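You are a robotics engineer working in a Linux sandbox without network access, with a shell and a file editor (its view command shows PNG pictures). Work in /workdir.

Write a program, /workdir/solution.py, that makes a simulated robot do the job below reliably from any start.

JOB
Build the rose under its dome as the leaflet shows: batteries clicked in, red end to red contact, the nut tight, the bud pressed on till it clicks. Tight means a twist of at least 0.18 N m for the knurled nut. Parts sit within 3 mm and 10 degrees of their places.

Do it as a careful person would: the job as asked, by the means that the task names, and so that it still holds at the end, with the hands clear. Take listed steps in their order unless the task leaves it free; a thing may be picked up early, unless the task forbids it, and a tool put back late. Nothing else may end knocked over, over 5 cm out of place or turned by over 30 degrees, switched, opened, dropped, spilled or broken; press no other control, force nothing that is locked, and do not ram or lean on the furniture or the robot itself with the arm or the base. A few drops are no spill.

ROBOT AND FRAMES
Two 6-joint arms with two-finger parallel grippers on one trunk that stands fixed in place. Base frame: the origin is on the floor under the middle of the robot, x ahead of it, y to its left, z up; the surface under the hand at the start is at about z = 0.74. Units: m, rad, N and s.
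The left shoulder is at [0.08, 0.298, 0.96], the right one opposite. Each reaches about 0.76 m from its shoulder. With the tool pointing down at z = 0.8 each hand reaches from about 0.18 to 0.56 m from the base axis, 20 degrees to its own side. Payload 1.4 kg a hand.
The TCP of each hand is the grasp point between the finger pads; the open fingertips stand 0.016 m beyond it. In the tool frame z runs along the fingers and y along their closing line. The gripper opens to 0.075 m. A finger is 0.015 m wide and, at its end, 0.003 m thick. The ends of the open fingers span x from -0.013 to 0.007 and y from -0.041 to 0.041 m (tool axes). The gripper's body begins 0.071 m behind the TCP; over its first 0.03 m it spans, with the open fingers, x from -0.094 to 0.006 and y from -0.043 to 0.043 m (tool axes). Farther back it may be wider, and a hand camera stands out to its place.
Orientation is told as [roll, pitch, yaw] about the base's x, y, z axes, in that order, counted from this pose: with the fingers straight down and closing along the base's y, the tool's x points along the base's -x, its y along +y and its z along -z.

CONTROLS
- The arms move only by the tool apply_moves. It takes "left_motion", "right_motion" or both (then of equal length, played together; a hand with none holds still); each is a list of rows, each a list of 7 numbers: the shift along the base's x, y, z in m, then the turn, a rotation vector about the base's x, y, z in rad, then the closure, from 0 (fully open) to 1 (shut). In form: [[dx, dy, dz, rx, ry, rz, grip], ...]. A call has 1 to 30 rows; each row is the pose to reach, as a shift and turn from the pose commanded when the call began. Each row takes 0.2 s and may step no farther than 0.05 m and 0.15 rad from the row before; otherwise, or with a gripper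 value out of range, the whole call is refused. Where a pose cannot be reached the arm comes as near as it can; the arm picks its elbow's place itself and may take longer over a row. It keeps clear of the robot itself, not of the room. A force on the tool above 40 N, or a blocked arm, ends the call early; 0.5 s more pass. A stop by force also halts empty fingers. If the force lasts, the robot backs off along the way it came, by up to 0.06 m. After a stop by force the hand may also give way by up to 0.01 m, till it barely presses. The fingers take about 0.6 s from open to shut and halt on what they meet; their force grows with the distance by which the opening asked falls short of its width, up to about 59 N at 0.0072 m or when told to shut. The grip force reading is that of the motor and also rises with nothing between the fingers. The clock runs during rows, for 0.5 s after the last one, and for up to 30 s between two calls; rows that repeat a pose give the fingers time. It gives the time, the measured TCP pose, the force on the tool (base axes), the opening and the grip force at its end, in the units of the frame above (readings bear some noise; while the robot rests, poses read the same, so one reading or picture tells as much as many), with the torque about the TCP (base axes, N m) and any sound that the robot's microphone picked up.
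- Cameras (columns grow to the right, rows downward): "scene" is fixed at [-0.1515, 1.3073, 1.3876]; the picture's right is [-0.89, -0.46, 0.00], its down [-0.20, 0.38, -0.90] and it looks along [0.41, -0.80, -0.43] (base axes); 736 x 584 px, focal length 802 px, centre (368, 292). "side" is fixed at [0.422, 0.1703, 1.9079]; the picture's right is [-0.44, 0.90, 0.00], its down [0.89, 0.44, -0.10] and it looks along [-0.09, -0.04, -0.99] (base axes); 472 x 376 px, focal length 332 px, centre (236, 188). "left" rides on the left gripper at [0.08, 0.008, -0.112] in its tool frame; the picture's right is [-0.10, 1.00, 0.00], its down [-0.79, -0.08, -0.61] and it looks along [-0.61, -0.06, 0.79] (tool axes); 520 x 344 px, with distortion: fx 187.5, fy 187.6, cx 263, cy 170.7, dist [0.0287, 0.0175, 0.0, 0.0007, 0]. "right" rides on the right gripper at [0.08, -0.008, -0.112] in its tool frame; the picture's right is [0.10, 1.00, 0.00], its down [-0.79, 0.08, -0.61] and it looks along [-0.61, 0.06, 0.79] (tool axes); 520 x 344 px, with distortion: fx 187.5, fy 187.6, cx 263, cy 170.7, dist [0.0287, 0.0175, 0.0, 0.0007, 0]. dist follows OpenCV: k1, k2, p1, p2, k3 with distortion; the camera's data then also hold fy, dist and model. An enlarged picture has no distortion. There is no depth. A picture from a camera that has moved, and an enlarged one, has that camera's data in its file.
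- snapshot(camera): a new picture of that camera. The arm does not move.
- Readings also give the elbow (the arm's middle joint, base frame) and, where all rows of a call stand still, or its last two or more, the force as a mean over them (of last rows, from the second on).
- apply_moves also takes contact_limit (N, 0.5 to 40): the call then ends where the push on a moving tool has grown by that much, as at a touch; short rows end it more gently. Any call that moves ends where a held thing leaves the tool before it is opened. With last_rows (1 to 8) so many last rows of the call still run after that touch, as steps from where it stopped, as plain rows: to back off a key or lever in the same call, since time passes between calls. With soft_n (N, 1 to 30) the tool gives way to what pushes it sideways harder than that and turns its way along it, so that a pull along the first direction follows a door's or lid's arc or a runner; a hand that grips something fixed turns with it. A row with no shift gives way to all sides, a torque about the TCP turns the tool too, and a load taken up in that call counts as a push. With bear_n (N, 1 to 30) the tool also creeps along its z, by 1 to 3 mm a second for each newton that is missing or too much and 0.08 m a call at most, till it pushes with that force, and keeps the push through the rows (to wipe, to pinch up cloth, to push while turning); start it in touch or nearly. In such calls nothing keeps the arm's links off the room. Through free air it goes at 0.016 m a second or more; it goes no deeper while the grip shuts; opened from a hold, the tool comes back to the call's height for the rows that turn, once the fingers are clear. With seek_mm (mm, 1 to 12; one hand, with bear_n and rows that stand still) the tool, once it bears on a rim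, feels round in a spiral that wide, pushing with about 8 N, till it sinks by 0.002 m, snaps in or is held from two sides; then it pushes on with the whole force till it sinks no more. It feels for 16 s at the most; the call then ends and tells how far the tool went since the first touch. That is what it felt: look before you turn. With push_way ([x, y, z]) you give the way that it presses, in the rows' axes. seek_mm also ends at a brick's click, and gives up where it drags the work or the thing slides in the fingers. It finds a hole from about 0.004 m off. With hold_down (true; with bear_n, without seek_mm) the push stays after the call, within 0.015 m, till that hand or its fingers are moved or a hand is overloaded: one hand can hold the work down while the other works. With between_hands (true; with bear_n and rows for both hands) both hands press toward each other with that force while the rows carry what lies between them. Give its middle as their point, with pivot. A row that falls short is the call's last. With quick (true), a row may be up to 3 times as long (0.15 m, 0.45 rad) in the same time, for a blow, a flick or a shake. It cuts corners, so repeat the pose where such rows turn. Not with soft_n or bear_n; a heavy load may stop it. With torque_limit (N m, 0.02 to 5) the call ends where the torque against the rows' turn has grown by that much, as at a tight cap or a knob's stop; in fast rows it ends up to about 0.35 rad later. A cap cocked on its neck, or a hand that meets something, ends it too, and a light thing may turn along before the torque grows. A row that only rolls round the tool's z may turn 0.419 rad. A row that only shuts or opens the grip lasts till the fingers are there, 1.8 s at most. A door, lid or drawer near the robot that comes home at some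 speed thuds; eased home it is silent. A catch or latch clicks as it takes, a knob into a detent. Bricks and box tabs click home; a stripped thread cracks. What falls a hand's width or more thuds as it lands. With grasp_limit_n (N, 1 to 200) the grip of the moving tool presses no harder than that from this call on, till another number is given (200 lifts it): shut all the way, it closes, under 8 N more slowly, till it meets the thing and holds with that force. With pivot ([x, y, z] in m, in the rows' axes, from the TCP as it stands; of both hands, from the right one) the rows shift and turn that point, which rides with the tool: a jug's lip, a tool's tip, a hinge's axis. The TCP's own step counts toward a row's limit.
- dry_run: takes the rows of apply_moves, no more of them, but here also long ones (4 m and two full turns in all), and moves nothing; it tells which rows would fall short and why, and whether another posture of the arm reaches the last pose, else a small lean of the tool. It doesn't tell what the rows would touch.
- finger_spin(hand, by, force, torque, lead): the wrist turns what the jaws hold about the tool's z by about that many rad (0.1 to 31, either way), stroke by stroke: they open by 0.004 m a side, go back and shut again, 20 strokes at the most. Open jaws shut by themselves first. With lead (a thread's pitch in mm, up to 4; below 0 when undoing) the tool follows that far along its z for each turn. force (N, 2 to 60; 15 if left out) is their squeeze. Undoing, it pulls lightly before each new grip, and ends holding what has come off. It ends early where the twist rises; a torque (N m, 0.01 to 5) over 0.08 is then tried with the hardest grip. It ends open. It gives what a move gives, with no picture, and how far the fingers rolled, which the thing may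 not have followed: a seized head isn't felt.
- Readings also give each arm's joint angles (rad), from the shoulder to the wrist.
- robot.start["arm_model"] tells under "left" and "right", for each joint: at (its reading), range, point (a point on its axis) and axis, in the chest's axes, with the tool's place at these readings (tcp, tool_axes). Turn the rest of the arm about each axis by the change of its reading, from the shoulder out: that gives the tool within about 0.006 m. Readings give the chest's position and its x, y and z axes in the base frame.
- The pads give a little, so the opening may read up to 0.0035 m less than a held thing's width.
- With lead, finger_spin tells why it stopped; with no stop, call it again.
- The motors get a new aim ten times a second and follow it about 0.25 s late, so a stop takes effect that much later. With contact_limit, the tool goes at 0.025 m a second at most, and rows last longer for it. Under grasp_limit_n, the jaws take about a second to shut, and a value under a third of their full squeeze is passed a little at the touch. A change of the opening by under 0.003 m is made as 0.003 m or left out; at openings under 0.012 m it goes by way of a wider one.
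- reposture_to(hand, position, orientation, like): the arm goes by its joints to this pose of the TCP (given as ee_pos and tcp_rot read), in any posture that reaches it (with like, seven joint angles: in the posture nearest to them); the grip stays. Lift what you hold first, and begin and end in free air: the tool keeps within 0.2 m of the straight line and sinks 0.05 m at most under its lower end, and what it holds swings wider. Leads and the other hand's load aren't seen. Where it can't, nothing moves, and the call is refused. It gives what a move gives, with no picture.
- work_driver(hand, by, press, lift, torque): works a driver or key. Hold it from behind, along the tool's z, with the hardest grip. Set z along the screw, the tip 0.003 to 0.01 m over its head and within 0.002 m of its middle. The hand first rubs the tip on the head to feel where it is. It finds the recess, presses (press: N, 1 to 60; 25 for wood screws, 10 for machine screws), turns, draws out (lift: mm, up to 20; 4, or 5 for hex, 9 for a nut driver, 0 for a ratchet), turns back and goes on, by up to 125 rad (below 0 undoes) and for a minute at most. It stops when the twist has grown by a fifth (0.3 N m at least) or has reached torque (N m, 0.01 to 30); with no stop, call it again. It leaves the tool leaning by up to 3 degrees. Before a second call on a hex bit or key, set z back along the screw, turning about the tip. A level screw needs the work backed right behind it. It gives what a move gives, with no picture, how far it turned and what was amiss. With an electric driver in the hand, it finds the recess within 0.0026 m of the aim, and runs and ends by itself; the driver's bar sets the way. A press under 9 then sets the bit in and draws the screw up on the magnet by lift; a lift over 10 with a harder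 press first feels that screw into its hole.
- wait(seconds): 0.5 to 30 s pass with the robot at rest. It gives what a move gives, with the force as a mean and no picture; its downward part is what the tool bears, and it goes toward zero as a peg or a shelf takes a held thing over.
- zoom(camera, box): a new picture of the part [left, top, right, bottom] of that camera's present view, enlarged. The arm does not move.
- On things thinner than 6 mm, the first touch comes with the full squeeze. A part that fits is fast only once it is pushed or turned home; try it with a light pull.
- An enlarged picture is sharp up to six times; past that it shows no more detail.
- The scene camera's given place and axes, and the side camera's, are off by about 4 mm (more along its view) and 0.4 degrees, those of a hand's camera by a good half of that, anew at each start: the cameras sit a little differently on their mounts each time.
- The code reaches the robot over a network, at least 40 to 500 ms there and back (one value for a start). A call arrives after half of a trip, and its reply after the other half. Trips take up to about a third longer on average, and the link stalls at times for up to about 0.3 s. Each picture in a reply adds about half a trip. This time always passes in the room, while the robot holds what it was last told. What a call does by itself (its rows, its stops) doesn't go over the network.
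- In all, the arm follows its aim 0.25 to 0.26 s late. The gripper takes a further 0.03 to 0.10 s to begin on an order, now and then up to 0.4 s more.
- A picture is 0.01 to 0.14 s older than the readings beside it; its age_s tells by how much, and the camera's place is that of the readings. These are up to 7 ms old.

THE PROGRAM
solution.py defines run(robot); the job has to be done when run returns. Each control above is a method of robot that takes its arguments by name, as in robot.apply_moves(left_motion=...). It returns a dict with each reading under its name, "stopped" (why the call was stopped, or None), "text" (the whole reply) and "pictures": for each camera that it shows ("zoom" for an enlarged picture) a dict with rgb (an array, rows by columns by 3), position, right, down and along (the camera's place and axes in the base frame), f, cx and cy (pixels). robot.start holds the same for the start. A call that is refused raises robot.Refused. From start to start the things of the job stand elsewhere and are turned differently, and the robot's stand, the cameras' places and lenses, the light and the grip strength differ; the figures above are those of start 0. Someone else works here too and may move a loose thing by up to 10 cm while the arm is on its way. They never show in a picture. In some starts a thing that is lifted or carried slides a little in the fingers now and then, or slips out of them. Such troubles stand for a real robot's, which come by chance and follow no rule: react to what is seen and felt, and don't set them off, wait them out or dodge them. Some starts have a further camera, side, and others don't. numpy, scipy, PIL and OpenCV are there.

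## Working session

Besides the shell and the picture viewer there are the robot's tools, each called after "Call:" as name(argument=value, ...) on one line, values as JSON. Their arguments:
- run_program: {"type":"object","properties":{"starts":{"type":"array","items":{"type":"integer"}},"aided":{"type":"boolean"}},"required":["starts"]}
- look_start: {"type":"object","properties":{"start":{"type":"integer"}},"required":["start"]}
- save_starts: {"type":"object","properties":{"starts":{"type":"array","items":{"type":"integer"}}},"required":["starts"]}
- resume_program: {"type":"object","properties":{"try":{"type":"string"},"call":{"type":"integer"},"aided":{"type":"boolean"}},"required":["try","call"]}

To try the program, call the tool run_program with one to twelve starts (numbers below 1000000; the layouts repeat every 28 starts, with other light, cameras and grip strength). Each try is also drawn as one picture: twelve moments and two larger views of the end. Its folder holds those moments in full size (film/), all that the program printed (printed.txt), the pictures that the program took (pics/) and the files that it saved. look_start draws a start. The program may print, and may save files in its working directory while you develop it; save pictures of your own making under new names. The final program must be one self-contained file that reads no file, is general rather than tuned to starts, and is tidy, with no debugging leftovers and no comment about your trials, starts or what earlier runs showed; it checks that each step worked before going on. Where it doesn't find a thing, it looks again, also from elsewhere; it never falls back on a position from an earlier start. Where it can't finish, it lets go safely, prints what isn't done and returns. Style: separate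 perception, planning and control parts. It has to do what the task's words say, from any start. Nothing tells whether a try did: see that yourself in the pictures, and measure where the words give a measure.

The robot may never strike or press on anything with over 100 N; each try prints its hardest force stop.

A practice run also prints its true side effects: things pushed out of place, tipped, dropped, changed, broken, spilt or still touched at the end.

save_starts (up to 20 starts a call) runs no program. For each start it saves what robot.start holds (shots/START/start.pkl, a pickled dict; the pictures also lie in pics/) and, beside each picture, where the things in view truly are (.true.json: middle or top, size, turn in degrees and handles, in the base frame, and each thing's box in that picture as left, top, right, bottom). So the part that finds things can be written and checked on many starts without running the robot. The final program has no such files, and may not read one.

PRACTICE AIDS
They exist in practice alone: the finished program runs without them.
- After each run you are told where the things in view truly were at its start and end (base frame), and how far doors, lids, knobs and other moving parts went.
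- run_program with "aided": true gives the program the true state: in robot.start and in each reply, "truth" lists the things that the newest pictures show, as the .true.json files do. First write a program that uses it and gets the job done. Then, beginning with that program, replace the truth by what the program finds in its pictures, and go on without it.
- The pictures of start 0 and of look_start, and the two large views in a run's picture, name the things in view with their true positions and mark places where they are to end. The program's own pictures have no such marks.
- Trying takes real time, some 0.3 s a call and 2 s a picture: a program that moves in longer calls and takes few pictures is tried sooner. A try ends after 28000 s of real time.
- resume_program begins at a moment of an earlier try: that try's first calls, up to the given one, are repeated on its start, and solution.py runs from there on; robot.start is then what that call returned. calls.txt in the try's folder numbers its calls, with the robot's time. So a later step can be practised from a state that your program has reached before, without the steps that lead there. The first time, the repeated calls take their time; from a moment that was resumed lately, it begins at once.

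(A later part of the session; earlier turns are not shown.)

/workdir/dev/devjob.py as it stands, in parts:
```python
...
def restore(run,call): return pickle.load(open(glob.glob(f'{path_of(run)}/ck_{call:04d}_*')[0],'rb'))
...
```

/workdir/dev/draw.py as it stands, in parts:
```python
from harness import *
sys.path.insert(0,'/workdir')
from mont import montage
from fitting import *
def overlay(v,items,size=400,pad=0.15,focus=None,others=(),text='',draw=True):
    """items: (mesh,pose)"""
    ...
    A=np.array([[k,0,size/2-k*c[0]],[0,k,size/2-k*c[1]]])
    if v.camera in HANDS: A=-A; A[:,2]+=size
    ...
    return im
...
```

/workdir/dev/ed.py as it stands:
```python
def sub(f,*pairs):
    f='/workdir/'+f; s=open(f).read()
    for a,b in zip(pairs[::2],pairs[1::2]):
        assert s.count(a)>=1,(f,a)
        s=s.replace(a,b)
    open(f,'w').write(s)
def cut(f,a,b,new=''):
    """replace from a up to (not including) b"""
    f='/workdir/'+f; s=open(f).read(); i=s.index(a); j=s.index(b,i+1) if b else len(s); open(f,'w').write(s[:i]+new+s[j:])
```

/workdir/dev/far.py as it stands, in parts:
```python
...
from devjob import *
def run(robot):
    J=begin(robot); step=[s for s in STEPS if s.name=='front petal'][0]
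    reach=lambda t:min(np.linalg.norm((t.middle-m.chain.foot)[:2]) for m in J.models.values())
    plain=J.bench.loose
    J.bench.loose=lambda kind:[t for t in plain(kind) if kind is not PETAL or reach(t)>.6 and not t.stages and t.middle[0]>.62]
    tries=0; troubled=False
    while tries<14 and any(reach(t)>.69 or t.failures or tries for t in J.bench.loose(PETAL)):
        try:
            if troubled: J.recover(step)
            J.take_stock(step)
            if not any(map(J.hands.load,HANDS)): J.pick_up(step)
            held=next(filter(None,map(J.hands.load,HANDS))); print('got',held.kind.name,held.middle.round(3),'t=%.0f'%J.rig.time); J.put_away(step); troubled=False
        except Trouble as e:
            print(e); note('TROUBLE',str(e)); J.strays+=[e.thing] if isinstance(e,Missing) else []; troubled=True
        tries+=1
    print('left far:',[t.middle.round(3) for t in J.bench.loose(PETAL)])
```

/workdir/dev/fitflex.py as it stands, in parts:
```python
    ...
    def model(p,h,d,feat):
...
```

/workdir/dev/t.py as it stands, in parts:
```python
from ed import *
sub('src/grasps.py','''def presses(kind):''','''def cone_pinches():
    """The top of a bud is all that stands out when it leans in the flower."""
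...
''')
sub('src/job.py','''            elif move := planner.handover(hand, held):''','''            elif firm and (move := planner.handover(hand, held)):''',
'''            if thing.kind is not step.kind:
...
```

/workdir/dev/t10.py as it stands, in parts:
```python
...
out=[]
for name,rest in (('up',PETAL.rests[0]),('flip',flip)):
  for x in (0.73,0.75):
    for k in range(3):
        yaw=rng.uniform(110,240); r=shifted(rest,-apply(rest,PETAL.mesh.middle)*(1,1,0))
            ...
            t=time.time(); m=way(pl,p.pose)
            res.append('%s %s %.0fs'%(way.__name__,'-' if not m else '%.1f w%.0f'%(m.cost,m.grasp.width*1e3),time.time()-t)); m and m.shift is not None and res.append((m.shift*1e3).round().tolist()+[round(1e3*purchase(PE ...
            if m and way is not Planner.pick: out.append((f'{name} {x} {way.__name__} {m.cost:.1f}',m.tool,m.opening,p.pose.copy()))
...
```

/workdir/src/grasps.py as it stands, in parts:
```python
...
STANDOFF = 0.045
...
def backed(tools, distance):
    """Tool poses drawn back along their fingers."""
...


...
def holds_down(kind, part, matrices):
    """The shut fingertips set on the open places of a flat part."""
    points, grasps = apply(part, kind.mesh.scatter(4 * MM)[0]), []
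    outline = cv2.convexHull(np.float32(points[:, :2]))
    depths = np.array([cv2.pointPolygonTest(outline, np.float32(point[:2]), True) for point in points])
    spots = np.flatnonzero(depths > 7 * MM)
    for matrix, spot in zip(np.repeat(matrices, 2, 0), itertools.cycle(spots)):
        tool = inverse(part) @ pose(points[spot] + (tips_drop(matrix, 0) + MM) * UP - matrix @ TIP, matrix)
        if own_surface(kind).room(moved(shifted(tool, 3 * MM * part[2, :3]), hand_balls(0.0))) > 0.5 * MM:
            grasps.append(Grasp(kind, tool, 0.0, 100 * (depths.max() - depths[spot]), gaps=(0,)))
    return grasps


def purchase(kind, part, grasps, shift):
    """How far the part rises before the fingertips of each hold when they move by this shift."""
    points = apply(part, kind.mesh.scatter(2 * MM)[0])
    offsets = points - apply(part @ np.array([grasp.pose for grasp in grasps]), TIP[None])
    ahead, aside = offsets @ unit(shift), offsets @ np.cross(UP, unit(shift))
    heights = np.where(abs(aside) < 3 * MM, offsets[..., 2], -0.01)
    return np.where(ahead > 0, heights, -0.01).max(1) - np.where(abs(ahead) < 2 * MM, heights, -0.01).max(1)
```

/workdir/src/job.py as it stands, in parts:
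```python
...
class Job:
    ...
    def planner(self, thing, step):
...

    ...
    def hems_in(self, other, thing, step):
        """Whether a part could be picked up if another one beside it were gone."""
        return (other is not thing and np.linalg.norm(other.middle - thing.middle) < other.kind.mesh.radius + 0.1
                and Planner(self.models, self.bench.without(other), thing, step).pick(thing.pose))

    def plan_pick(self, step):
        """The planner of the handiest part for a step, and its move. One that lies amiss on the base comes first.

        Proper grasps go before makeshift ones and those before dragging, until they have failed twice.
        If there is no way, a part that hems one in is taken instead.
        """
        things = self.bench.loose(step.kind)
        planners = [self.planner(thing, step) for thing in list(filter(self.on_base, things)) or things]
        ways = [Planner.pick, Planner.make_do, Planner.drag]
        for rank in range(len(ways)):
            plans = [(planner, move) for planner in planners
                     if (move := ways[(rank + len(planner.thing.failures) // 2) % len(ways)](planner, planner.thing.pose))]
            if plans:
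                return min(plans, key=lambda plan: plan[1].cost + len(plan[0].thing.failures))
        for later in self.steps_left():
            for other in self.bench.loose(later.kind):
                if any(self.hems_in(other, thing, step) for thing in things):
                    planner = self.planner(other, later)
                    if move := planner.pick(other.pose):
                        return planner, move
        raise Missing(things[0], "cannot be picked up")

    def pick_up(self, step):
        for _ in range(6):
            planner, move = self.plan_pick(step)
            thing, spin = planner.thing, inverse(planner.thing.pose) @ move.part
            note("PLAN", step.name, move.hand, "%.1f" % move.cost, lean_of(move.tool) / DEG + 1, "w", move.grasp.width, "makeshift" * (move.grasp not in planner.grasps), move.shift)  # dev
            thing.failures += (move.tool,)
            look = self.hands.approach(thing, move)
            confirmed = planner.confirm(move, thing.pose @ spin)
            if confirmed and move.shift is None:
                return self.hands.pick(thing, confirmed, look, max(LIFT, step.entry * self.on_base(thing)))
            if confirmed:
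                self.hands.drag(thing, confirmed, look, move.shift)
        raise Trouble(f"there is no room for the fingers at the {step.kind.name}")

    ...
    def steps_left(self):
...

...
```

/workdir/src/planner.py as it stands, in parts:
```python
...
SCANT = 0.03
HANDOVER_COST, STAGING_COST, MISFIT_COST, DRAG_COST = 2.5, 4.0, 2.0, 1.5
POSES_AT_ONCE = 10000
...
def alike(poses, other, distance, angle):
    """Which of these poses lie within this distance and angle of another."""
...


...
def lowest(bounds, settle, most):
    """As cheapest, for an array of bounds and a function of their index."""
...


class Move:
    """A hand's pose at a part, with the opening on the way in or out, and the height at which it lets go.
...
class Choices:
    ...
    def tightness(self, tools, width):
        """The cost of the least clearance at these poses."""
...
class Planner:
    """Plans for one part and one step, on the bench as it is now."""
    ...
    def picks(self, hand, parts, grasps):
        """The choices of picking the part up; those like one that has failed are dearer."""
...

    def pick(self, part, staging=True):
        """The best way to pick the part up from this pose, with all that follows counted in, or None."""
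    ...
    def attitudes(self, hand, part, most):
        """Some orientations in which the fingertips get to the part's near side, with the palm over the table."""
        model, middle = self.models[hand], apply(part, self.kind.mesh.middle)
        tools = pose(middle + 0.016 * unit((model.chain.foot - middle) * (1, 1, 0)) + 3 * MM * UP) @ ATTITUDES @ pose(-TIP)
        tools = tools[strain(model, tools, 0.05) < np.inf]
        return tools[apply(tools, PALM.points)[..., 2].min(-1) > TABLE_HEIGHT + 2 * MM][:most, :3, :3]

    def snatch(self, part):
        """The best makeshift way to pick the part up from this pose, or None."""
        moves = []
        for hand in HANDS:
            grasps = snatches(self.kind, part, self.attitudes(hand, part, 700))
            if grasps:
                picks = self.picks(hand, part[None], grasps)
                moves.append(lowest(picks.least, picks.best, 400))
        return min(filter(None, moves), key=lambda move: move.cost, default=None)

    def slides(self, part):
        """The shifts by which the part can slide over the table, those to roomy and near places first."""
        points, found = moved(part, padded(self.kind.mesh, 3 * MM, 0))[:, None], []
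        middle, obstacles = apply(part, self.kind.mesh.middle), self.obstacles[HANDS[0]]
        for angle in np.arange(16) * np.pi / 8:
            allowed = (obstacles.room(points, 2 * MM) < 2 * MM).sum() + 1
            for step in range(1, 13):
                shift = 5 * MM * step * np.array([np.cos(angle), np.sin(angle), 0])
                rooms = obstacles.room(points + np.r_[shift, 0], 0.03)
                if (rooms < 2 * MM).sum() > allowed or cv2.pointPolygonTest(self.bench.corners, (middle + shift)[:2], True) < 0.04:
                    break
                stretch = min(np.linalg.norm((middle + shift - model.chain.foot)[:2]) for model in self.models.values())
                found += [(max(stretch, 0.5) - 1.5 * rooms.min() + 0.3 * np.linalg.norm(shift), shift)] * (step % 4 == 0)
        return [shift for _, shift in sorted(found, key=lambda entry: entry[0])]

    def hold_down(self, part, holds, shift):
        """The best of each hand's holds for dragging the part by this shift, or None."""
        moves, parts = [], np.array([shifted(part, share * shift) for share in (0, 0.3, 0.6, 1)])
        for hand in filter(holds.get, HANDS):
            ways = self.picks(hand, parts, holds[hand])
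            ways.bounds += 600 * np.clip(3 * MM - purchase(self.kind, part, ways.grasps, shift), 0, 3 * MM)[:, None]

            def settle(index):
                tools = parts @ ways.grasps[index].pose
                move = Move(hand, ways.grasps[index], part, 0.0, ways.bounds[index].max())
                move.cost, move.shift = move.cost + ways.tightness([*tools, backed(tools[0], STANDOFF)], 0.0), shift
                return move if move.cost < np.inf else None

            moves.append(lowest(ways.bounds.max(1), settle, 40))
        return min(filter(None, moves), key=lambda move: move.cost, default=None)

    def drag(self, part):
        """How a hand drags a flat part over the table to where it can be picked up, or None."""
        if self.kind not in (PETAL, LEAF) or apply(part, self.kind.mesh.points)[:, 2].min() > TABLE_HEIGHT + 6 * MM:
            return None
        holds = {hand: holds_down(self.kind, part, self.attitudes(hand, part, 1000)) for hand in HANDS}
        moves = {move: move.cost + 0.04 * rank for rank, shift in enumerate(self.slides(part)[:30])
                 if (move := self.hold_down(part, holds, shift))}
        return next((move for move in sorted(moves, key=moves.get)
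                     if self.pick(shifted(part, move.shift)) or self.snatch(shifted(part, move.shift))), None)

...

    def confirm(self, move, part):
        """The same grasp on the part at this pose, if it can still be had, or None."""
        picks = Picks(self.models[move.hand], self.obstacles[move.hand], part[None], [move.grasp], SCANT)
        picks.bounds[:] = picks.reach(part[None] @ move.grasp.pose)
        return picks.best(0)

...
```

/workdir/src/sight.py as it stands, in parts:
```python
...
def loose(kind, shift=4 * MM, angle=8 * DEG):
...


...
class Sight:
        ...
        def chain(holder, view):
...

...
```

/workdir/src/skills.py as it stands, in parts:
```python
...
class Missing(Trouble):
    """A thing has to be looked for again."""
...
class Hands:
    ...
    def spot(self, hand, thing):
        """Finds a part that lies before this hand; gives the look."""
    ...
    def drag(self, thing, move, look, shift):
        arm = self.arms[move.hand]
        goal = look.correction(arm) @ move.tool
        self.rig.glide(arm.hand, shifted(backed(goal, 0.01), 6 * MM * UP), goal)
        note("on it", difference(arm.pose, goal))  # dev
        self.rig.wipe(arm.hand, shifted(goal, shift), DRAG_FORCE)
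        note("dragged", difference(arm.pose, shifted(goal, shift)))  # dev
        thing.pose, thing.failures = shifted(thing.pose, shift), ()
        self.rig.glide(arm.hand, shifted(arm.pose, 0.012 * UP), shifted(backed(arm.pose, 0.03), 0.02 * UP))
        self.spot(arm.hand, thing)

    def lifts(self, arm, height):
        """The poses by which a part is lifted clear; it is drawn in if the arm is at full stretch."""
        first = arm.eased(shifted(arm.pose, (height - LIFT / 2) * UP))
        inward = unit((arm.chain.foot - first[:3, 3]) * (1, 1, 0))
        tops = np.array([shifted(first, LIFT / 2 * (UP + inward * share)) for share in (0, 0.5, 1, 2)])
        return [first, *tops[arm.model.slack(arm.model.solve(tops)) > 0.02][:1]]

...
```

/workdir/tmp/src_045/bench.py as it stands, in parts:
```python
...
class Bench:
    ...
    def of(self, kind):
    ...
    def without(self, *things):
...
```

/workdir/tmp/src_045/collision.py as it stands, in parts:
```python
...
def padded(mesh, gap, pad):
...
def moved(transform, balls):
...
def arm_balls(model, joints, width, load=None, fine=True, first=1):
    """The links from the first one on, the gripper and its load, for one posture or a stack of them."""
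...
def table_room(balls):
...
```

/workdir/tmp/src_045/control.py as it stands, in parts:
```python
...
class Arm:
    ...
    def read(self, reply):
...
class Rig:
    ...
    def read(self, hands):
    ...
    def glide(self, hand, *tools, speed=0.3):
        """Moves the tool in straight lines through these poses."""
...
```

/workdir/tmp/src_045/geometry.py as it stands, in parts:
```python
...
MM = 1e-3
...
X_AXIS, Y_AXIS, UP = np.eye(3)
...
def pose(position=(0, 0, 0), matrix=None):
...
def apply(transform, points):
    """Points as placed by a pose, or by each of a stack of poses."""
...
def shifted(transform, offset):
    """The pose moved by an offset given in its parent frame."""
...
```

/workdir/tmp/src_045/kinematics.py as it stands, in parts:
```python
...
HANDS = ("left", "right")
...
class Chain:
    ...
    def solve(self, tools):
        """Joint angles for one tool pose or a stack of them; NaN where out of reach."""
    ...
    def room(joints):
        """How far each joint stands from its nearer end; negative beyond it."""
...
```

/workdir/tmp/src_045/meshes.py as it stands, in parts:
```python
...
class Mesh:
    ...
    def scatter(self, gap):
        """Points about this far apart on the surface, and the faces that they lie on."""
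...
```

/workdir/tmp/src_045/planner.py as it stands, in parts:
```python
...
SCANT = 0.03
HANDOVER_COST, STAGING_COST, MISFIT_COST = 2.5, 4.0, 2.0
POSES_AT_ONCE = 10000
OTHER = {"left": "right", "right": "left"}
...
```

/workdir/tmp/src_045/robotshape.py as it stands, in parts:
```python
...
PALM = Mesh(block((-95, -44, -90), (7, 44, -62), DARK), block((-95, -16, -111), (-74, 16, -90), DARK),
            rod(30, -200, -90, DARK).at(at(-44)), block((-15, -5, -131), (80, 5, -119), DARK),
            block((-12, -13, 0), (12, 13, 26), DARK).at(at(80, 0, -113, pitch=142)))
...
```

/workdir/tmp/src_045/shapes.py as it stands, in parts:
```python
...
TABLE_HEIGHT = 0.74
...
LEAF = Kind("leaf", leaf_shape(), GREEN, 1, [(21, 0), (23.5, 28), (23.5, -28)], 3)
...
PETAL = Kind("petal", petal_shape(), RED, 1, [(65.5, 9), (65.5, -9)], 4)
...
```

```bash
cd /workdir && python3 - <<'E'
import sys; sys.path.insert(0,'dev')
from ed import *
s=open('src/grasps.py').read(); s=s[:s.index('\n\ndef purchase')]; open('src/grasps.py','w').write(s)
s=open('src/planner.py').read()
a,b=s.index('    def slides(self, part):'),s.index('    def confirm(self, move, part):')
s=s[:a]+'''    def slides(self, part):
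        """The shifts by which the part can slide over the table, each with how much nearer and roomier it then lies."""
        points, found = moved(part, padded(self.kind.mesh, 3 * MM, 0))[:, None], []
        middle, obstacles = apply(part, self.kind.mesh.middle), self.obstacles[HANDS[0]]

        def ease(shift):
            stretch = min(np.linalg.norm((middle + shift - model.chain.foot)[:2]) for model in self.models.values())
            return 1.5 * obstacles.room(points + np.r_[shift, 0], 0.03).min() - max(stretch, 0.6)

        allowed, before = (obstacles.room(points, 2 * MM) < 2 * MM).sum() + 1, ease(0 * UP)
        for angle in np.arange(16) * np.pi / 8:
            for step in range(1, 13):
                shift = 5 * MM * step * np.array([np.cos(angle), np.sin(angle), 0])
                if ((obstacles.room(points + np.r_[shift, 0], 2 * MM) < 2 * MM).sum() > allowed
                        or cv2.pointPolygonTest(self.bench.corners, (middle + shift)[:2], True) < 0.04):
                    break
                found += [(ease(shift) - before, shift)] if step % 4 == 0 else []
        return sorted(found, key=lambda entry: 0.3 * np.linalg.norm(entry[1]) - entry[0])

    def hold_down(self, part, holds, shift):
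        """The best hold for dragging the part by this shift, or None; one off its middle lasts only a short way."""
        moves, parts = [], np.array([shifted(part, share * shift) for share in (0, 0.3, 0.6, 1)])
        for hand in filter(holds.get, HANDS):
            ways = self.picks(hand, parts, holds[hand])
            ways.bounds += [[60 * np.linalg.norm(shift) * grasp.cost] for grasp in ways.grasps]

            def settle(index):
                tools = parts @ ways.grasps[index].pose
                move = Move(hand, ways.grasps[index], part, 0.0, ways.bounds[index].max())
                move.cost, move.shift = move.cost + ways.tightness([*tools, backed(tools[0], STANDOFF)], 0.0), shift
                return move if move.cost < np.inf else None

            moves.append(lowest(ways.bounds.max(1), settle, 40))
        return min(filter(None, moves), key=lambda move: move.cost, default=None)

    def drag(self, part):
        """How a hand drags a flat part over the table toward where it is easier to pick up, or None."""
        if self.kind not in (PETAL, LEAF) or apply(part, self.kind.mesh.points)[:, 2].min() > TABLE_HEIGHT + 6 * MM:
            return None
        holds = {hand: holds_down(self.kind, part, self.attitudes(hand, part, 1000)) for hand in HANDS}
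        gains = {move: gain for gain, shift in self.slides(part)[:24] if (move := self.hold_down(part, holds, shift))}
        return next((move for move in sorted(gains, key=lambda move: move.cost - 40 * gains[move])
                     if gains[move] > 5 * MM or self.pick(shifted(part, move.shift))), None)

    def make_do(self, part):
        """A makeshift pinch, or a drag instead of one so poor that the part may shoot out of it; or None."""
        snatch = self.snatch(part)
        return snatch if snatch and snatch.cost < RISKY else self.drag(part) or snatch

'''+s[b:]
s=s.replace('HANDOVER_COST, STAGING_COST, MISFIT_COST, DRAG_COST = 2.5, 4.0, 2.0, 1.5','HANDOVER_COST, STAGING_COST, MISFIT_COST, RISKY = 2.5, 4.0, 2.0, 1.8')
open('src/planner.py','w').write(s)
sub('src/job.py','ways = [Planner.pick, Planner.make_do, Planner.drag]','ways = [Planner.pick, Planner.make_do, Planner.snatch]',
'Proper grasps go before makeshift ones and those before dragging, until they have failed twice.','Proper grasps go before dragging and makeshift ones, until they have failed twice.')
sub('src/skills.py','''        thing.pose, thing.failures = shifted(thing.pose, shift), ()
        self.rig.glide(arm.hand, shifted(arm.pose, 0.012 * UP), shifted(backed(arm.pose, 0.03), 0.02 * UP))
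        self.spot(arm.hand, thing)
''','''        self.rig.glide(arm.hand, shifted(arm.pose, 0.012 * UP), shifted(backed(arm.pose, 0.03), 0.02 * UP))
        for share in (0.85, 0.4, 0):
            thing.pose = shifted(move.part, share * shift)
            with suppress(Missing):
                self.spot(arm.hand, thing)
                thing.failures *= not alike(thing.pose, move.part, 8 * MM, 0.3) == False
                return
        raise Missing(thing)
''')
sub('src/skills.py','thing.failures *= not alike(thing.pose, move.part, 8 * MM, 0.3) == False','thing.failures = thing.failures if alike(thing.pose, move.part, 8 * MM, 0.3) else ()')
E
cd dev && sed -i 's/+\[round(1e3\*purchase(PETAL,p.pose,\[m.grasp\],m.shift)\[0\],1)\]/+[round(float(m.grasp.cost),1)]/; s/for x in (0.73,0.75)/for x in (0.71,0.735,0.752)/; s/range(3)/range(2)/' t10.py && OMP_NUM_THREADS=1 timeout 500 python3 t10.py 1
```

```text
up 0.71 177 reach 0.704 ['pick - 0s', 'snatch 3.1 w3 2s', 'drag - 14s']
up 0.71 234 reach 0.704 ['pick - 0s', 'snatch 3.2 w8 2s', 'drag - 13s']
up 0.735 129 reach 0.727 ['pick - 0s', 'snatch - 1s', 'drag 0.6 w0 6s', [-55.0, 23.0, 0.0, 0.0]]
up 0.735 233 reach 0.727 ['pick - 0s', 'snatch 3.8 w8 1s', 'drag - 6s']
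up 0.752 151 reach 0.743 ['pick - 0s', 'snatch - 0s', 'drag 3.1 w0 2s', [-37.0, 15.0, 0.0, 0.1]]
up 0.752 165 reach 0.743 ['pick - 0s', 'snatch - 0s', 'drag - 2s']
flip 0.71 218 reach 0.704 ['pick - 0s', 'snatch - 1s', 'drag 0.8 w0 12s', [-42.0, 42.0, 0.0, 0.0]]
flip 0.71 163 reach 0.704 ['pick - 0s', 'snatch 3.4 w6 1s', 'drag 0.9 w0 12s', [-23.0, 55.0, 0.0, 0.0]]
flip 0.735 181 reach 0.727 ['pick - 0s', 'snatch - 1s', 'drag 1.8 w0 7s', [-23.0, 55.0, 0.0, 0.0]]
flip 0.735 114 reach 0.727 ['pick - 0s', 'snatch - 1s', 'drag 2.5 w0 7s', [-42.0, 42.0, 0.0, 0.3]]
flip 0.752 208 reach 0.743 ['pick - 0s', 'snatch - 0s', 'drag 3.0 w0 4s', [-23.0, 55.0, 0.0, 0.4]]
flip 0.752 180 reach 0.743 ['pick - 0s', 'snatch - 0s', 'drag 3.6 w0 4s', [-23.0, 55.0, 0.0, 0.4]]
```

```bash
cd /workdir/dev && cat > t12.py <<'E'
from devjob import *
import time
J=restore('045_start90',647)
p=J.bench.loose(PETAL)[0]; step=[s for s in STEPS if s.name=='front petal'][0]
for x,yaw in ((.71,177),(.752,165),(.735,233)):
    rest=PETAL.rests[0]; r=shifted(rest,-apply(rest,PETAL.mesh.middle)*(1,1,0))
    p.pose=pose([x,0.03,TABLE_HEIGHT])@at(yaw=yaw)@r; p.failures=()
    pl=J.planner(p,step); part=p.pose
    t=time.time(); holds={h:holds_down(PETAL,part,pl.attitudes(h,part,1000)) for h in HANDS}; print({h:len(v) for h,v in holds.items()},time.time()-t)
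    t=time.time(); S=pl.slides(part); print([(round(g*1e3),(s*1e3).round()[:2].tolist()) for g,s in S[:5]],time.time()-t)
    shift=S[0][1]; parts=np.array([shifted(part, share * shift) for share in (0, 0.3, 0.6, 1)])
    w=pl.picks('left',parts,holds['left']); b=w.bounds.max(1); print((b<np.inf).sum())
    for i in np.argsort(b)[:8]:
        tools=parts@w.grasps[i].pose; balls=arm_balls(w.model,w.model.solve(tools),0.)
        print(b[i].round(2),round(w.grasps[i].cost,2),(table_room(balls).min()*1e3).round(1),[round(1e3*w.obstacles.room(q,4*MM),1) for q in balls])
E
OMP_NUM_THREADS=1 timeout 500 python3 t12.py
```

```text
{'left': 1935, 'right': 1211} 9.621354579925537
[(86, [-42.0, 42.0]), (75, [-37.0, 15.0]), (72, [-28.0, 28.0]), (76, [-23.0, 55.0]), (68, [-40.0, 0.0])] 0.01783442497253418
1305
0.25 0.0 3.4 [np.float64(-7.5), np.float64(-7.1), np.float64(-7.0), np.float64(3.2)]
0.3 0.0 3.0 [np.float64(-7.2), np.float64(-7.6), np.float64(-7.2), np.float64(-2.0)]
0.3 0.04 3.4 [np.float64(-7.6), np.float64(-7.4), np.float64(-7.2), np.float64(1.1)]
0.31 0.0 3.1 [np.float64(-6.4), np.float64(-6.8), np.float64(-6.6), np.float64(-6.1)]
0.31 0.04 3.3 [np.float64(-7.0), np.float64(-7.3), np.float64(-6.0), np.float64(-3.2)]
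0.31 0.0 3.2 [np.float64(-6.4), np.float64(-6.6), np.float64(-6.4), np.float64(-6.5)]
0.32 0.06 1.9 [np.float64(-7.4), np.float64(-7.3), np.float64(-5.9), np.float64(-3.1)]
0.32 0.0 3.0 [np.float64(-7.4), np.float64(-7.5), np.float64(-7.2), np.float64(-7.7)]
{'left': 470, 'right': 50} 1.6722114086151123
[(94, [-55.0, 23.0]), (88, [-42.0, 42.0]), (70, [-28.0, 28.0]), (74, [-23.0, 55.0]), (70, [-60.0, 0.0])] 0.015229225158691406
191
0.52 0.04 -2.6 [np.float64(-7.2), np.float64(-7.8), np.float64(-7.5), np.float64(-7.1)]
0.54 0.08 -0.7 [np.float64(4.0), np.float64(-7.8), np.float64(-7.4), np.float64(-6.2)]
0.54 0.04 -1.3 [np.float64(-1.1), np.float64(-1.8), np.float64(-7.2), np.float64(-6.6)]
0.59 0.06 0.1 [np.float64(4.0), np.float64(-7.7), np.float64(-7.3), np.float64(-7.3)]
0.6 0.0 -2.9 [np.float64(-6.6), np.float64(-6.4), np.float64(-7.0), np.float64(-7.6)]
0.65 0.24 0.9 [np.float64(0.1), np.float64(-7.2), np.float64(-7.3), np.float64(-7.2)]
0.65 0.27 0.3 [np.float64(0.5), np.float64(-7.3), np.float64(-7.4), np.float64(-7.3)]
0.68 0.27 -1.4 [np.float64(-7.4), np.float64(-7.6), np.float64(-7.6), np.float64(-7.3)]
{'left': 1045, 'right': 518} 4.228764533996582
[(103, [-55.0, 23.0]), (97, [-42.0, 42.0]), (83, [-23.0, 55.0]), (72, [-28.0, 28.0]), (70, [-15.0, 37.0])] 0.012696981430053711
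528
0.37 0.0 -1.1 [np.float64(-5.7), np.float64(-7.7), np.float64(-7.1), np.float64(-6.8)]
0.42 0.04 -0.3 [np.float64(-7.5), np.float64(-7.4), np.float64(-7.6), np.float64(-4.5)]
0.43 0.06 -3.3 [np.float64(-4.9), np.float64(-7.2), np.float64(-7.5), np.float64(-7.6)]
0.44 0.06 1.1 [np.float64(-6.7), np.float64(-6.9), np.float64(-7.7), np.float64(-6.6)]
0.44 0.04 3.0 [np.float64(-3.4), np.float64(-6.6), np.float64(-7.9), np.float64(-7.4)]
0.44 0.04 -1.5 [np.float64(-6.2), np.float64(-7.1), np.float64(-7.3), np.float64(-7.3)]
0.44 0.06 -3.9 [np.float64(-7.3), np.float64(-7.7), np.float64(-7.6), np.float64(-6.8)]
0.47 0.06 -2.6 [np.float64(-2.1), np.float64(-7.6), np.float64(-7.7), np.float64(-7.4)]
```

```bash
cd /workdir && sed -n 1,80p src/collision.py; cat src/robotshape.py
```

```text
from functools import lru_cache
import numpy as np
from scipy.spatial import cKDTree
from geometry import *
from kinematics import *
from shapes import *
from robotshape import *

# ----------------------------------------------------------------------------
# Clearances and paths. Moving bodies are points with a pad round each.
# ----------------------------------------------------------------------------
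FAR = 0.04
OTHER_BENCH = Mesh(block((150, 790, 740), (900, 1100, 830), UNKNOWN))


def padded(mesh, gap, pad):
    points = mesh.scatter(gap)[0]
    return np.column_stack([points, np.full(len(points), pad)])


def moved(transform, balls):
    points = apply(transform, balls[:, :3])
    return np.concatenate([points, np.broadcast_to(balls[:, 3:], (*points.shape[:-1], 1))], -1)


@lru_cache(256)
def hand_balls(width, fine=True):
    """The gripper at this opening; fine shows the fingertips closely."""
    fingers = padded(fingers_shape(0.004), 7 * MM, 3.5 * MM)
    if fine:
        tips = padded(fingers_shape(0.004), 1.8 * MM, 0.3 * MM)
        fingers = np.vstack([fingers[fingers[:, 2] < -12 * MM], tips[tips[:, 2] > -12 * MM]])
    fingers[:, 1] += np.sign(fingers[:, 1]) * (width - 0.004) / 2
    return np.vstack([fingers, padded(PALM, 14 * MM, 8 * MM)])


LINK_BALLS = [padded(link, 30 * MM, 18 * MM) for link in ARM_LINKS]


def arm_balls(model, joints, width, load=None, fine=True, first=1):
    """The links from the first one on, the gripper and its load, for one posture or a stack of them."""
    poses = link_poses(model, joints)
    hand = hand_balls(round(width, 3), fine)
    groups = [*LINK_BALLS, hand if load is None else np.vstack([hand, load])]
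    return np.concatenate([moved(poses[..., index, :, :], groups[index]) for index in range(first, 5)], -2)


def load_balls(kind, in_hand):
    gap = max(5 * MM, kind.mesh.radius / 8)
    return moved(in_hand, padded(kind.mesh, gap, gap / 2))


def surface(mesh, transform):
    return apply(transform, mesh.scatter(np.clip(np.sqrt(mesh.areas.sum()) / 100, 1.6 * MM, 12 * MM))[0])


class Obstacles:
    """Points to keep clear of, over the table."""

    def __init__(self, clouds):
        self.tree = cKDTree(np.vstack(clouds), balanced_tree=False, compact_nodes=False)

    @classmethod
    def of(cls, shapes, *clouds):
        return cls([surface(*shape) for shape in [*shapes, (STAND, np.eye(4)), (OTHER_BENCH, np.eye(4))]] + list(clouds))

    def room(self, balls, within=FAR):
        """The least clearance of each set of balls, if it is less than within."""
        distances = self.tree.query(balls[..., :3], distance_upper_bound=within + balls[..., 3].max())[0]
        return np.minimum((distances - balls[..., 3]).min(-1), within)


def table_room(balls):
    return (balls[..., 2] - balls[..., 3] * 0.6).min(-1) - TABLE_HEIGHT


def own_room(model, joints, balls):
    """Clearance between these balls of the hand and its own upper arm and shoulder."""
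    poses = link_poses(model, joints)
    local = apply(inverse(poses[..., 1, :, :]), balls[..., :3])
from functools import lru_cache
import numpy as np
from geometry import *
from kinematics import *
from meshes import *
from shapes import *

# ----------------------------------------------------------------------------
# The robot's own shape.
# ----------------------------------------------------------------------------
FULL_OPENING = 0.075
FINGERTIP = 0.016


def finger_rings(gap):
    """Sections of the finger on the tool's +y side, this many millimetres from the middle."""
    levels = [(16, -4.4, 1.6), (14.5, -5.6, 3.2), (0, -18.6, 6), (-10, -27.4, 7.7), (-20, -36.4, 11.3),
              (-33, -48.1, 17), (-43, -60.9, 21.1), (-50, -74.5, 23.9), (-55, -92, 25.4), (-62, -94, 25)]
    return np.array([[(6.2, (16 - z) * 0.05, z), (6.2, outer, z), (back, outer, z), (back, (16 - z) * 0.05, z)]
                     for z, back, outer in levels]) + (0, gap, 0)


PALM = Mesh(block((-95, -44, -90), (7, 44, -62), DARK), block((-95, -16, -111), (-74, 16, -90), DARK),
            rod(30, -200, -90, DARK).at(at(-44)), block((-15, -5, -131), (80, 5, -119), DARK),
            block((-12, -13, 0), (12, 13, 26), DARK).at(at(80, 0, -113, pitch=142)))
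ARM_LINKS = [Mesh(rod(48, -105, 45, DARK)),
             Mesh(rod(42, 0, 264, UNKNOWN), rod(42, -48, 48, DARK).at(at(z=264, roll=90))),
             Mesh(rod(38, 30, 245, UNKNOWN).at(at(z=60, pitch=90)), rod(40, 0, 70, DARK).at(at(15, pitch=20)),
                  rod(36, -42, 42, DARK).at(at(245, 0, 60, roll=90))),
             Mesh(rod(33, 38, 105, DARK).at(at(z=-74, pitch=90)), block((-30, -34, -50), (62, 34, 0), DARK))]
STAND = Mesh(block((-85, -435, 790), (165, 435, 856), DARK), rod(30, 850, 1700, DARK).at(at(-45)))


@lru_cache(64)
def fingers_shape(width):
    return Mesh(*[capped(finger_rings(width / 2 / MM) * (1, side, 1), DARK) for side in (1, -1)])


def link_poses(model, joints):
    """The poses of the arm's links up to the wrist, then of the tool, at these true joint angles."""
    ends = np.array([pose(point) for point in model.chain.points[:5]] + [model.chain.tool])
    return (model.foot @ model.chain.carried(joints) @ ends)[..., [0, 1, 2, 3, 5], :, :]


def robot_shapes(stances, fingers=True):
    """The robot's meshes with their poses."""
    placed = [(STAND, np.eye(4))]
    for stance in stances.values():
        poses = link_poses(stance.model, stance.true_joints)
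        placed += [*zip([*ARM_LINKS, PALM], poses), *[(fingers_shape(stance.width), poses[-1])] * fingers]
    return placed
```

```bash
cd /workdir && python3 - <<'E'
import sys; sys.path.insert(0,'dev')
from ed import *
sub('src/planner.py','''        """Some orientations in which the fingertips get to the part's near side, with the palm over the table."""''',
'''        """Some orientations in which the fingertips get to the part's near side; first those that leave the palm room."""''',
'''        return tools[apply(tools, PALM.points)[..., 2].min(-1) > TABLE_HEIGHT + 2 * MM][:most, :3, :3]
''','''        tools = tools[apply(tools, PALM.points)[..., 2].min(-1) > TABLE_HEIGHT + 2 * MM][:4 * most]
        cramped = self.obstacles[hand].room(moved(tools, padded(PALM, 20 * MM, 0)), 0.02) < 0.014
        return tools[np.argsort(cramped, kind="stable")[:most], :3, :3]
''','moves.append(lowest(ways.bounds.max(1), settle, 40))','moves.append(lowest(ways.bounds.max(1), settle, 80))',
'self.attitudes(hand, part, 1000)','self.attitudes(hand, part, 700)')
sub('src/grasps.py','''    points, grasps = apply(part, kind.mesh.scatter(4 * MM)[0]), []
''','''    points, faces = kind.mesh.scatter(4 * MM)
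    points, grasps = apply(part, points[kind.mesh.normals[faces] @ part[2, :3] > 0]), []
''','''    for matrix, spot in zip(np.repeat(matrices, 2, 0), itertools.cycle(spots)):''','''    for matrix, spot in itertools.islice(zip(itertools.cycle(matrices), itertools.cycle(spots)), 1000):''')
sub('src/job.py','''        return (other is not thing and np.linalg.norm(other.middle - thing.middle) < other.kind.mesh.radius + 0.1
                and Planner(self.models, self.bench.without(other), thing, step).pick(thing.pose))
''','''        if other is thing or np.linalg.norm(other.middle - thing.middle) > other.kind.mesh.radius + 0.17:
            return False
        planner = Planner(self.models, self.bench.without(other), thing, step)
        return bool(planner.pick(thing.pose) or planner.make_do(thing.pose))
''')
E
cd dev && OMP_NUM_THREADS=1 timeout 500 python3 t10.py 1
```

```text
up 0.71 177 reach 0.704 ['pick - 0s', 'snatch 3.1 w3 2s', 'drag 0.3 w0 9s', [-42.0, 42.0, 0.0, 0.0]]
up 0.71 234 reach 0.704 ['pick - 0s', 'snatch 3.2 w8 1s', 'drag 0.4 w0 9s', [-42.0, 42.0, 0.0, 0.0]]
up 0.735 129 reach 0.727 ['pick - 0s', 'snatch - 1s', 'drag 1.5 w0 7s', [-55.0, 23.0, 0.0, 0.2]]
up 0.735 233 reach 0.727 ['pick - 0s', 'snatch 3.8 w8 1s', 'drag - 8s']
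up 0.752 151 reach 0.743 ['pick - 0s', 'snatch - 0s', 'drag 2.2 w0 7s', [-23.0, 55.0, 0.0, 0.0]]
up 0.752 165 reach 0.743 ['pick - 0s', 'snatch - 0s', 'drag 1.9 w0 7s', [0.0, 60.0, 0.0, 0.0]]
flip 0.71 218 reach 0.704 ['pick - 0s', 'snatch - 1s', 'drag 0.4 w0 9s', [-42.0, 42.0, 0.0, 0.0]]
flip 0.71 163 reach 0.704 ['pick - 0s', 'snatch 3.1 w5 1s', 'drag 0.6 w0 8s', [-42.0, 42.0, 0.0, 0.0]]
flip 0.735 181 reach 0.727 ['pick - 0s', 'snatch - 1s', 'drag 0.7 w0 8s', [-55.0, 23.0, 0.0, 0.0]]
flip 0.735 114 reach 0.727 ['pick - 0s', 'snatch - 1s', 'drag 1.9 w0 8s', [-42.0, 42.0, 0.0, 0.0]]
flip 0.752 208 reach 0.743 ['pick - 0s', 'snatch - 0s', 'drag 2.3 w0 7s', [-37.0, 15.0, 0.0, 0.4]]
flip 0.752 180 reach 0.743 ['pick - 0s', 'snatch - 0s', 'drag 3.0 w0 6s', [-55.0, 23.0, 0.0, 0.4]]
```

```bash
cd /workdir && python3 - <<'E'
import sys; sys.path.insert(0,'dev')
from ed import *
sub('src/planner.py','''        """The best hold for dragging the part by this shift, or None; one off its middle lasts only a short way."""''','''        """The best hold for dragging the part by this shift, or None."""''',
'''            ways.bounds += [[60 * np.linalg.norm(shift) * grasp.cost] for grasp in ways.grasps]
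''','',
'''        """How a hand drags a flat part over the table toward where it is easier to pick up, or None."""''',
'''        """How a hand drags a flat part toward where it is easier to pick up, or None; a poor hold lasts only a short way."""''',
'sorted(gains, key=lambda move: move.cost - 40 * gains[move])','sorted(gains, key=lambda move: move.cost * np.linalg.norm(move.shift) - 0.8 * gains[move])',
'''        """A makeshift pinch, or a drag instead of one so poor that the part may shoot out of it; or None."""''','''        """A makeshift pinch, unless it is so poor that the part may shoot out of it; else a drag, or None."""''',
'else self.drag(part) or snatch','else self.drag(part)','self.slides(part)[:24]','self.slides(part)[:30]')
s=open('src/job.py').read()
a,b=s.index('    def plan_pick(self, step):'),s.index('    def pick_up(self, step):')
s=s[:a]+'''    def make_room(self, things, step):
        """The planner of a part that hems in one of these, and its move; or None."""
        for later in self.steps_left():
            for other in self.bench.loose(later.kind):
                if any(self.hems_in(other, thing, step) for thing in things):
                    planner = self.planner(other, later)
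                    if move := planner.pick(other.pose):
                        return planner, move
        return None

    def plan_pick(self, step):
        """The planner of the handiest part for a step, and its move. One that lies amiss on the base comes first.

        Proper grasps go before makeshift ones and dragging, those before making room, and that before poor pinches;
        a way that has failed twice goes last.
        """
        things = self.bench.loose(step.kind)
        planners = [self.planner(thing, step) for thing in list(filter(self.on_base, things)) or things]
        ways = [Planner.pick, Planner.make_do, Planner.snatch]
        for rank in range(len(ways)):
            plans = [(planner, move) for planner in planners
                     if (move := ways[(rank + len(planner.thing.failures) // 2) % len(ways)](planner, planner.thing.pose))]
            if plans:
                return min(plans, key=lambda plan: plan[1].cost + len(plan[0].thing.failures))
            if rank == 1 and (plan := self.make_room(things, step)):
                return plan
        raise Missing(things[0], "cannot be picked up")

'''+s[b:]
open('src/job.py','w').write(s)
sub('src/job.py','''        for later in self.steps_left():
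            for other in self.bench.loose(later.kind):''','''        for kind, later in {later.kind: later for later in self.steps_left()}.items():
            for other in self.bench.loose(kind):''')
E
cd dev && OMP_NUM_THREADS=1 timeout 500 python3 t10.py 1; cd ..; cp dev/far.py solution.py; sed -i 's/while tries<14/while tries<12/' solution.py
```

```text
up 0.71 177 reach 0.704 ['pick - 0s', 'snatch 3.1 w3 2s', 'drag 0.3 w0 10s', [-42.0, 42.0, 0.0, 0.0]]
up 0.71 234 reach 0.704 ['pick - 0s', 'snatch 3.2 w8 2s', 'drag 0.4 w0 11s', [-42.0, 42.0, 0.0, 0.0]]
up 0.735 129 reach 0.727 ['pick - 0s', 'snatch - 1s', 'drag 0.7 w0 8s', [-55.0, 23.0, 0.0, 0.2]]
up 0.735 233 reach 0.727 ['pick - 0s', 'snatch 3.8 w8 1s', 'drag - 8s']
up 0.752 151 reach 0.743 ['pick - 0s', 'snatch - 0s', 'drag - 7s']
up 0.752 165 reach 0.743 ['pick - 0s', 'snatch - 0s', 'drag - 7s']
flip 0.71 218 reach 0.704 ['pick - 0s', 'snatch - 1s', 'drag 0.4 w0 9s', [-42.0, 42.0, 0.0, 0.0]]
flip 0.71 163 reach 0.704 ['pick - 0s', 'snatch 3.1 w5 1s', 'drag 0.4 w0 8s', [-42.0, 42.0, 0.0, 0.0]]
flip 0.735 181 reach 0.727 ['pick - 0s', 'snatch - 1s', 'drag 0.6 w0 8s', [-42.0, 42.0, 0.0, 0.0]]
flip 0.735 114 reach 0.727 ['pick - 0s', 'snatch - 1s', 'drag 1.1 w0 8s', [-28.0, 28.0, 0.0, 0.0]]
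flip 0.752 208 reach 0.743 ['pick - 0s', 'snatch - 0s', 'drag 1.3 w0 7s', [0.0, 20.0, 0.0, 0.6]]
flip 0.752 180 reach 0.743 ['pick - 0s', 'snatch - 0s', 'drag 1.2 w0 6s', [0.0, 20.0, 0.0, 0.6]]
```

```bash
cd /workdir && sed -i 's/\[..., 2\].min(-1) > TABLE_HEIGHT + 2 \* MM\]\[:4 \* most\]/[..., 2].min(-1) > TABLE_HEIGHT + 5 * MM][:4 * most]/; s/settle, 80))/settle, 120))/' src/planner.py && cd dev && sed -i "s/for name,rest in (('up',PETAL.rests\[0\]),('flip',flip))/for name,rest in (('up',PETAL.rests[0]),)/" t10.py && OMP_NUM_THREADS=1 timeout 500 python3 t10.py 1
```

```text
up 0.71 177 reach 0.704 ['pick - 0s', 'snatch 3.1 w3 2s', 'drag 0.5 w0 10s', [-37.0, 15.0, 0.0, 0.0]]
up 0.71 234 reach 0.704 ['pick - 0s', 'snatch 3.2 w8 1s', 'drag 0.8 w0 12s', [-28.0, 28.0, 0.0, 0.3]]
up 0.735 129 reach 0.727 ['pick - 0s', 'snatch - 1s', 'drag 0.6 w0 7s', [-42.0, 42.0, 0.0, 0.3]]
up 0.735 233 reach 0.727 ['pick - 0s', 'snatch 3.8 w8 1s', 'drag - 9s']
up 0.752 151 reach 0.743 ['pick - 0s', 'snatch - 0s', 'drag - 7s']
up 0.752 165 reach 0.743 ['pick - 0s', 'snatch - 0s', 'drag - 8s']
```

```bash
cd /workdir/dev && cat > t12.py <<'E'
from devjob import *
import time
J=restore('045_start90',647)
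p=J.bench.loose(PETAL)[0]; step=[s for s in STEPS if s.name=='front petal'][0]
for x,yaw in ((.752,151),(.752,132),(.735,233)):
    rest=PETAL.rests[0]; r=shifted(rest,-apply(rest,PETAL.mesh.middle)*(1,1,0))
    p.pose=pose([x,0.03,TABLE_HEIGHT])@at(yaw=yaw)@r; p.failures=()
    pl=J.planner(p,step); part=p.pose
    A=pl.attitudes('left',part,700); holds=holds_down(PETAL,part,A); print(len(A),len(holds),'lean',np.percentile(np.arccos(-A[:,2,2])/DEG,[0,50,100]).round())
    for shift in np.array([[0,.02,0],[-.014,.014,0]]):
        parts=np.array([shifted(part, share * shift) for share in (0, 0.3, 0.6, 1)])
        w=pl.picks('left',parts,holds); b=w.bounds.max(1); idx=np.argsort(b)[:(b<np.inf).sum()]
        T=np.array([w.tightness([*(parts@holds[i].pose),backed(part@holds[i].pose,STANDOFF)],0.) for i in idx])
        print(len(idx),'feasible ranks',np.flatnonzero(T<np.inf)[:12],b[idx][T<np.inf][:5].round(1))
    pl=Planner(J.models,J.bench.without(*J.bench.of(LARGE_RING)),p,step)
    for way in (Planner.snatch,Planner.drag):
        m=way(pl,part); print(' no ring',way.__name__,m and (round(m.cost,1),round(m.grasp.width*1e3),m.shift))
E
OMP_NUM_THREADS=1 timeout 500 python3 t12.py
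```

```text
187 917 lean [50. 59. 64.]
419 feasible ranks [184 206 224 240 245 255 262 263 279 346 353 355] [1.6 1.7 1.7 1.7 1.8]
419 feasible ranks [155 245 251 257 265 272 326 365 383 417] [1.6 1.8 1.8 1.8 1.8]
 no ring snatch (np.float64(3.6), 4, None)
 no ring drag (np.float64(0.7), 0, array([-0.0554,  0.023 ,  0.    ]))
187 836 lean [50. 59. 64.]
314 feasible ranks [101 125 156 169 176 187 215 221 222 236 237 253] [1.5 1.6 1.7 1.7 1.7]
314 feasible ranks [ 21 101 125 169 222 233 237 253 279 285 287 308] [1.  1.5 1.6 1.7 1.9]
 no ring snatch (np.float64(1.3), 2, None)
 no ring drag (np.float64(0.7), 0, array([-0.0554,  0.023 ,  0.    ]))
443 986 lean [43. 56. 64.]
487 feasible ranks [341 367 374 450 466 477 485] [1.8 2.  2.  2.8 3.1]
488 feasible ranks [133 267 361 374 437 467] [1.3 1.6 1.9 2.  2.7]
 no ring snatch (np.float64(3.2), 2, None)
 no ring drag (np.float64(0.5), 0, array([-0.0554,  0.023 ,  0.    ]))
```

```bash
cd /workdir && python3 - <<'E'
import sys; sys.path.insert(0,'dev')
from ed import *
s=open('src/planner.py').read()
a,b=s.index('    def make_do(self, part):'),s.index('    def confirm(self, move, part):')
s=s[:a]+'''    def make_do(self, part):
        """A good makeshift pinch or else a good drag, or None; a part may shoot out of a poor one."""
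        moves = ((way(part), most) for way, most in ((self.snatch, POOR_SNATCH), (self.drag, POOR_DRAG)))
        return next((move for move, most in moves if move and move.cost < most), None)

'''+s[b:]
s=s.replace('HANDOVER_COST, STAGING_COST, MISFIT_COST, RISKY = 2.5, 4.0, 2.0, 1.8','HANDOVER_COST, STAGING_COST, MISFIT_COST = 2.5, 4.0, 2.0\nPOOR_SNATCH, POOR_DRAG = 1.8, 1.1').replace('settle, 120))','settle, 250))')
open('src/planner.py','w').write(s)
sub('src/job.py','ways = [Planner.pick, Planner.make_do, Planner.snatch]','ways = [Planner.pick, Planner.make_do, Planner.drag, Planner.snatch]',
'''        Proper grasps go before makeshift ones and dragging, those before making room, and that before poor pinches;
        a way that has failed twice goes last.''','''        Proper grasps go before good makeshifts, those before making room, and that before poor ones;
        a way that has failed twice goes last.''')
E
```

```text
(no output)
```

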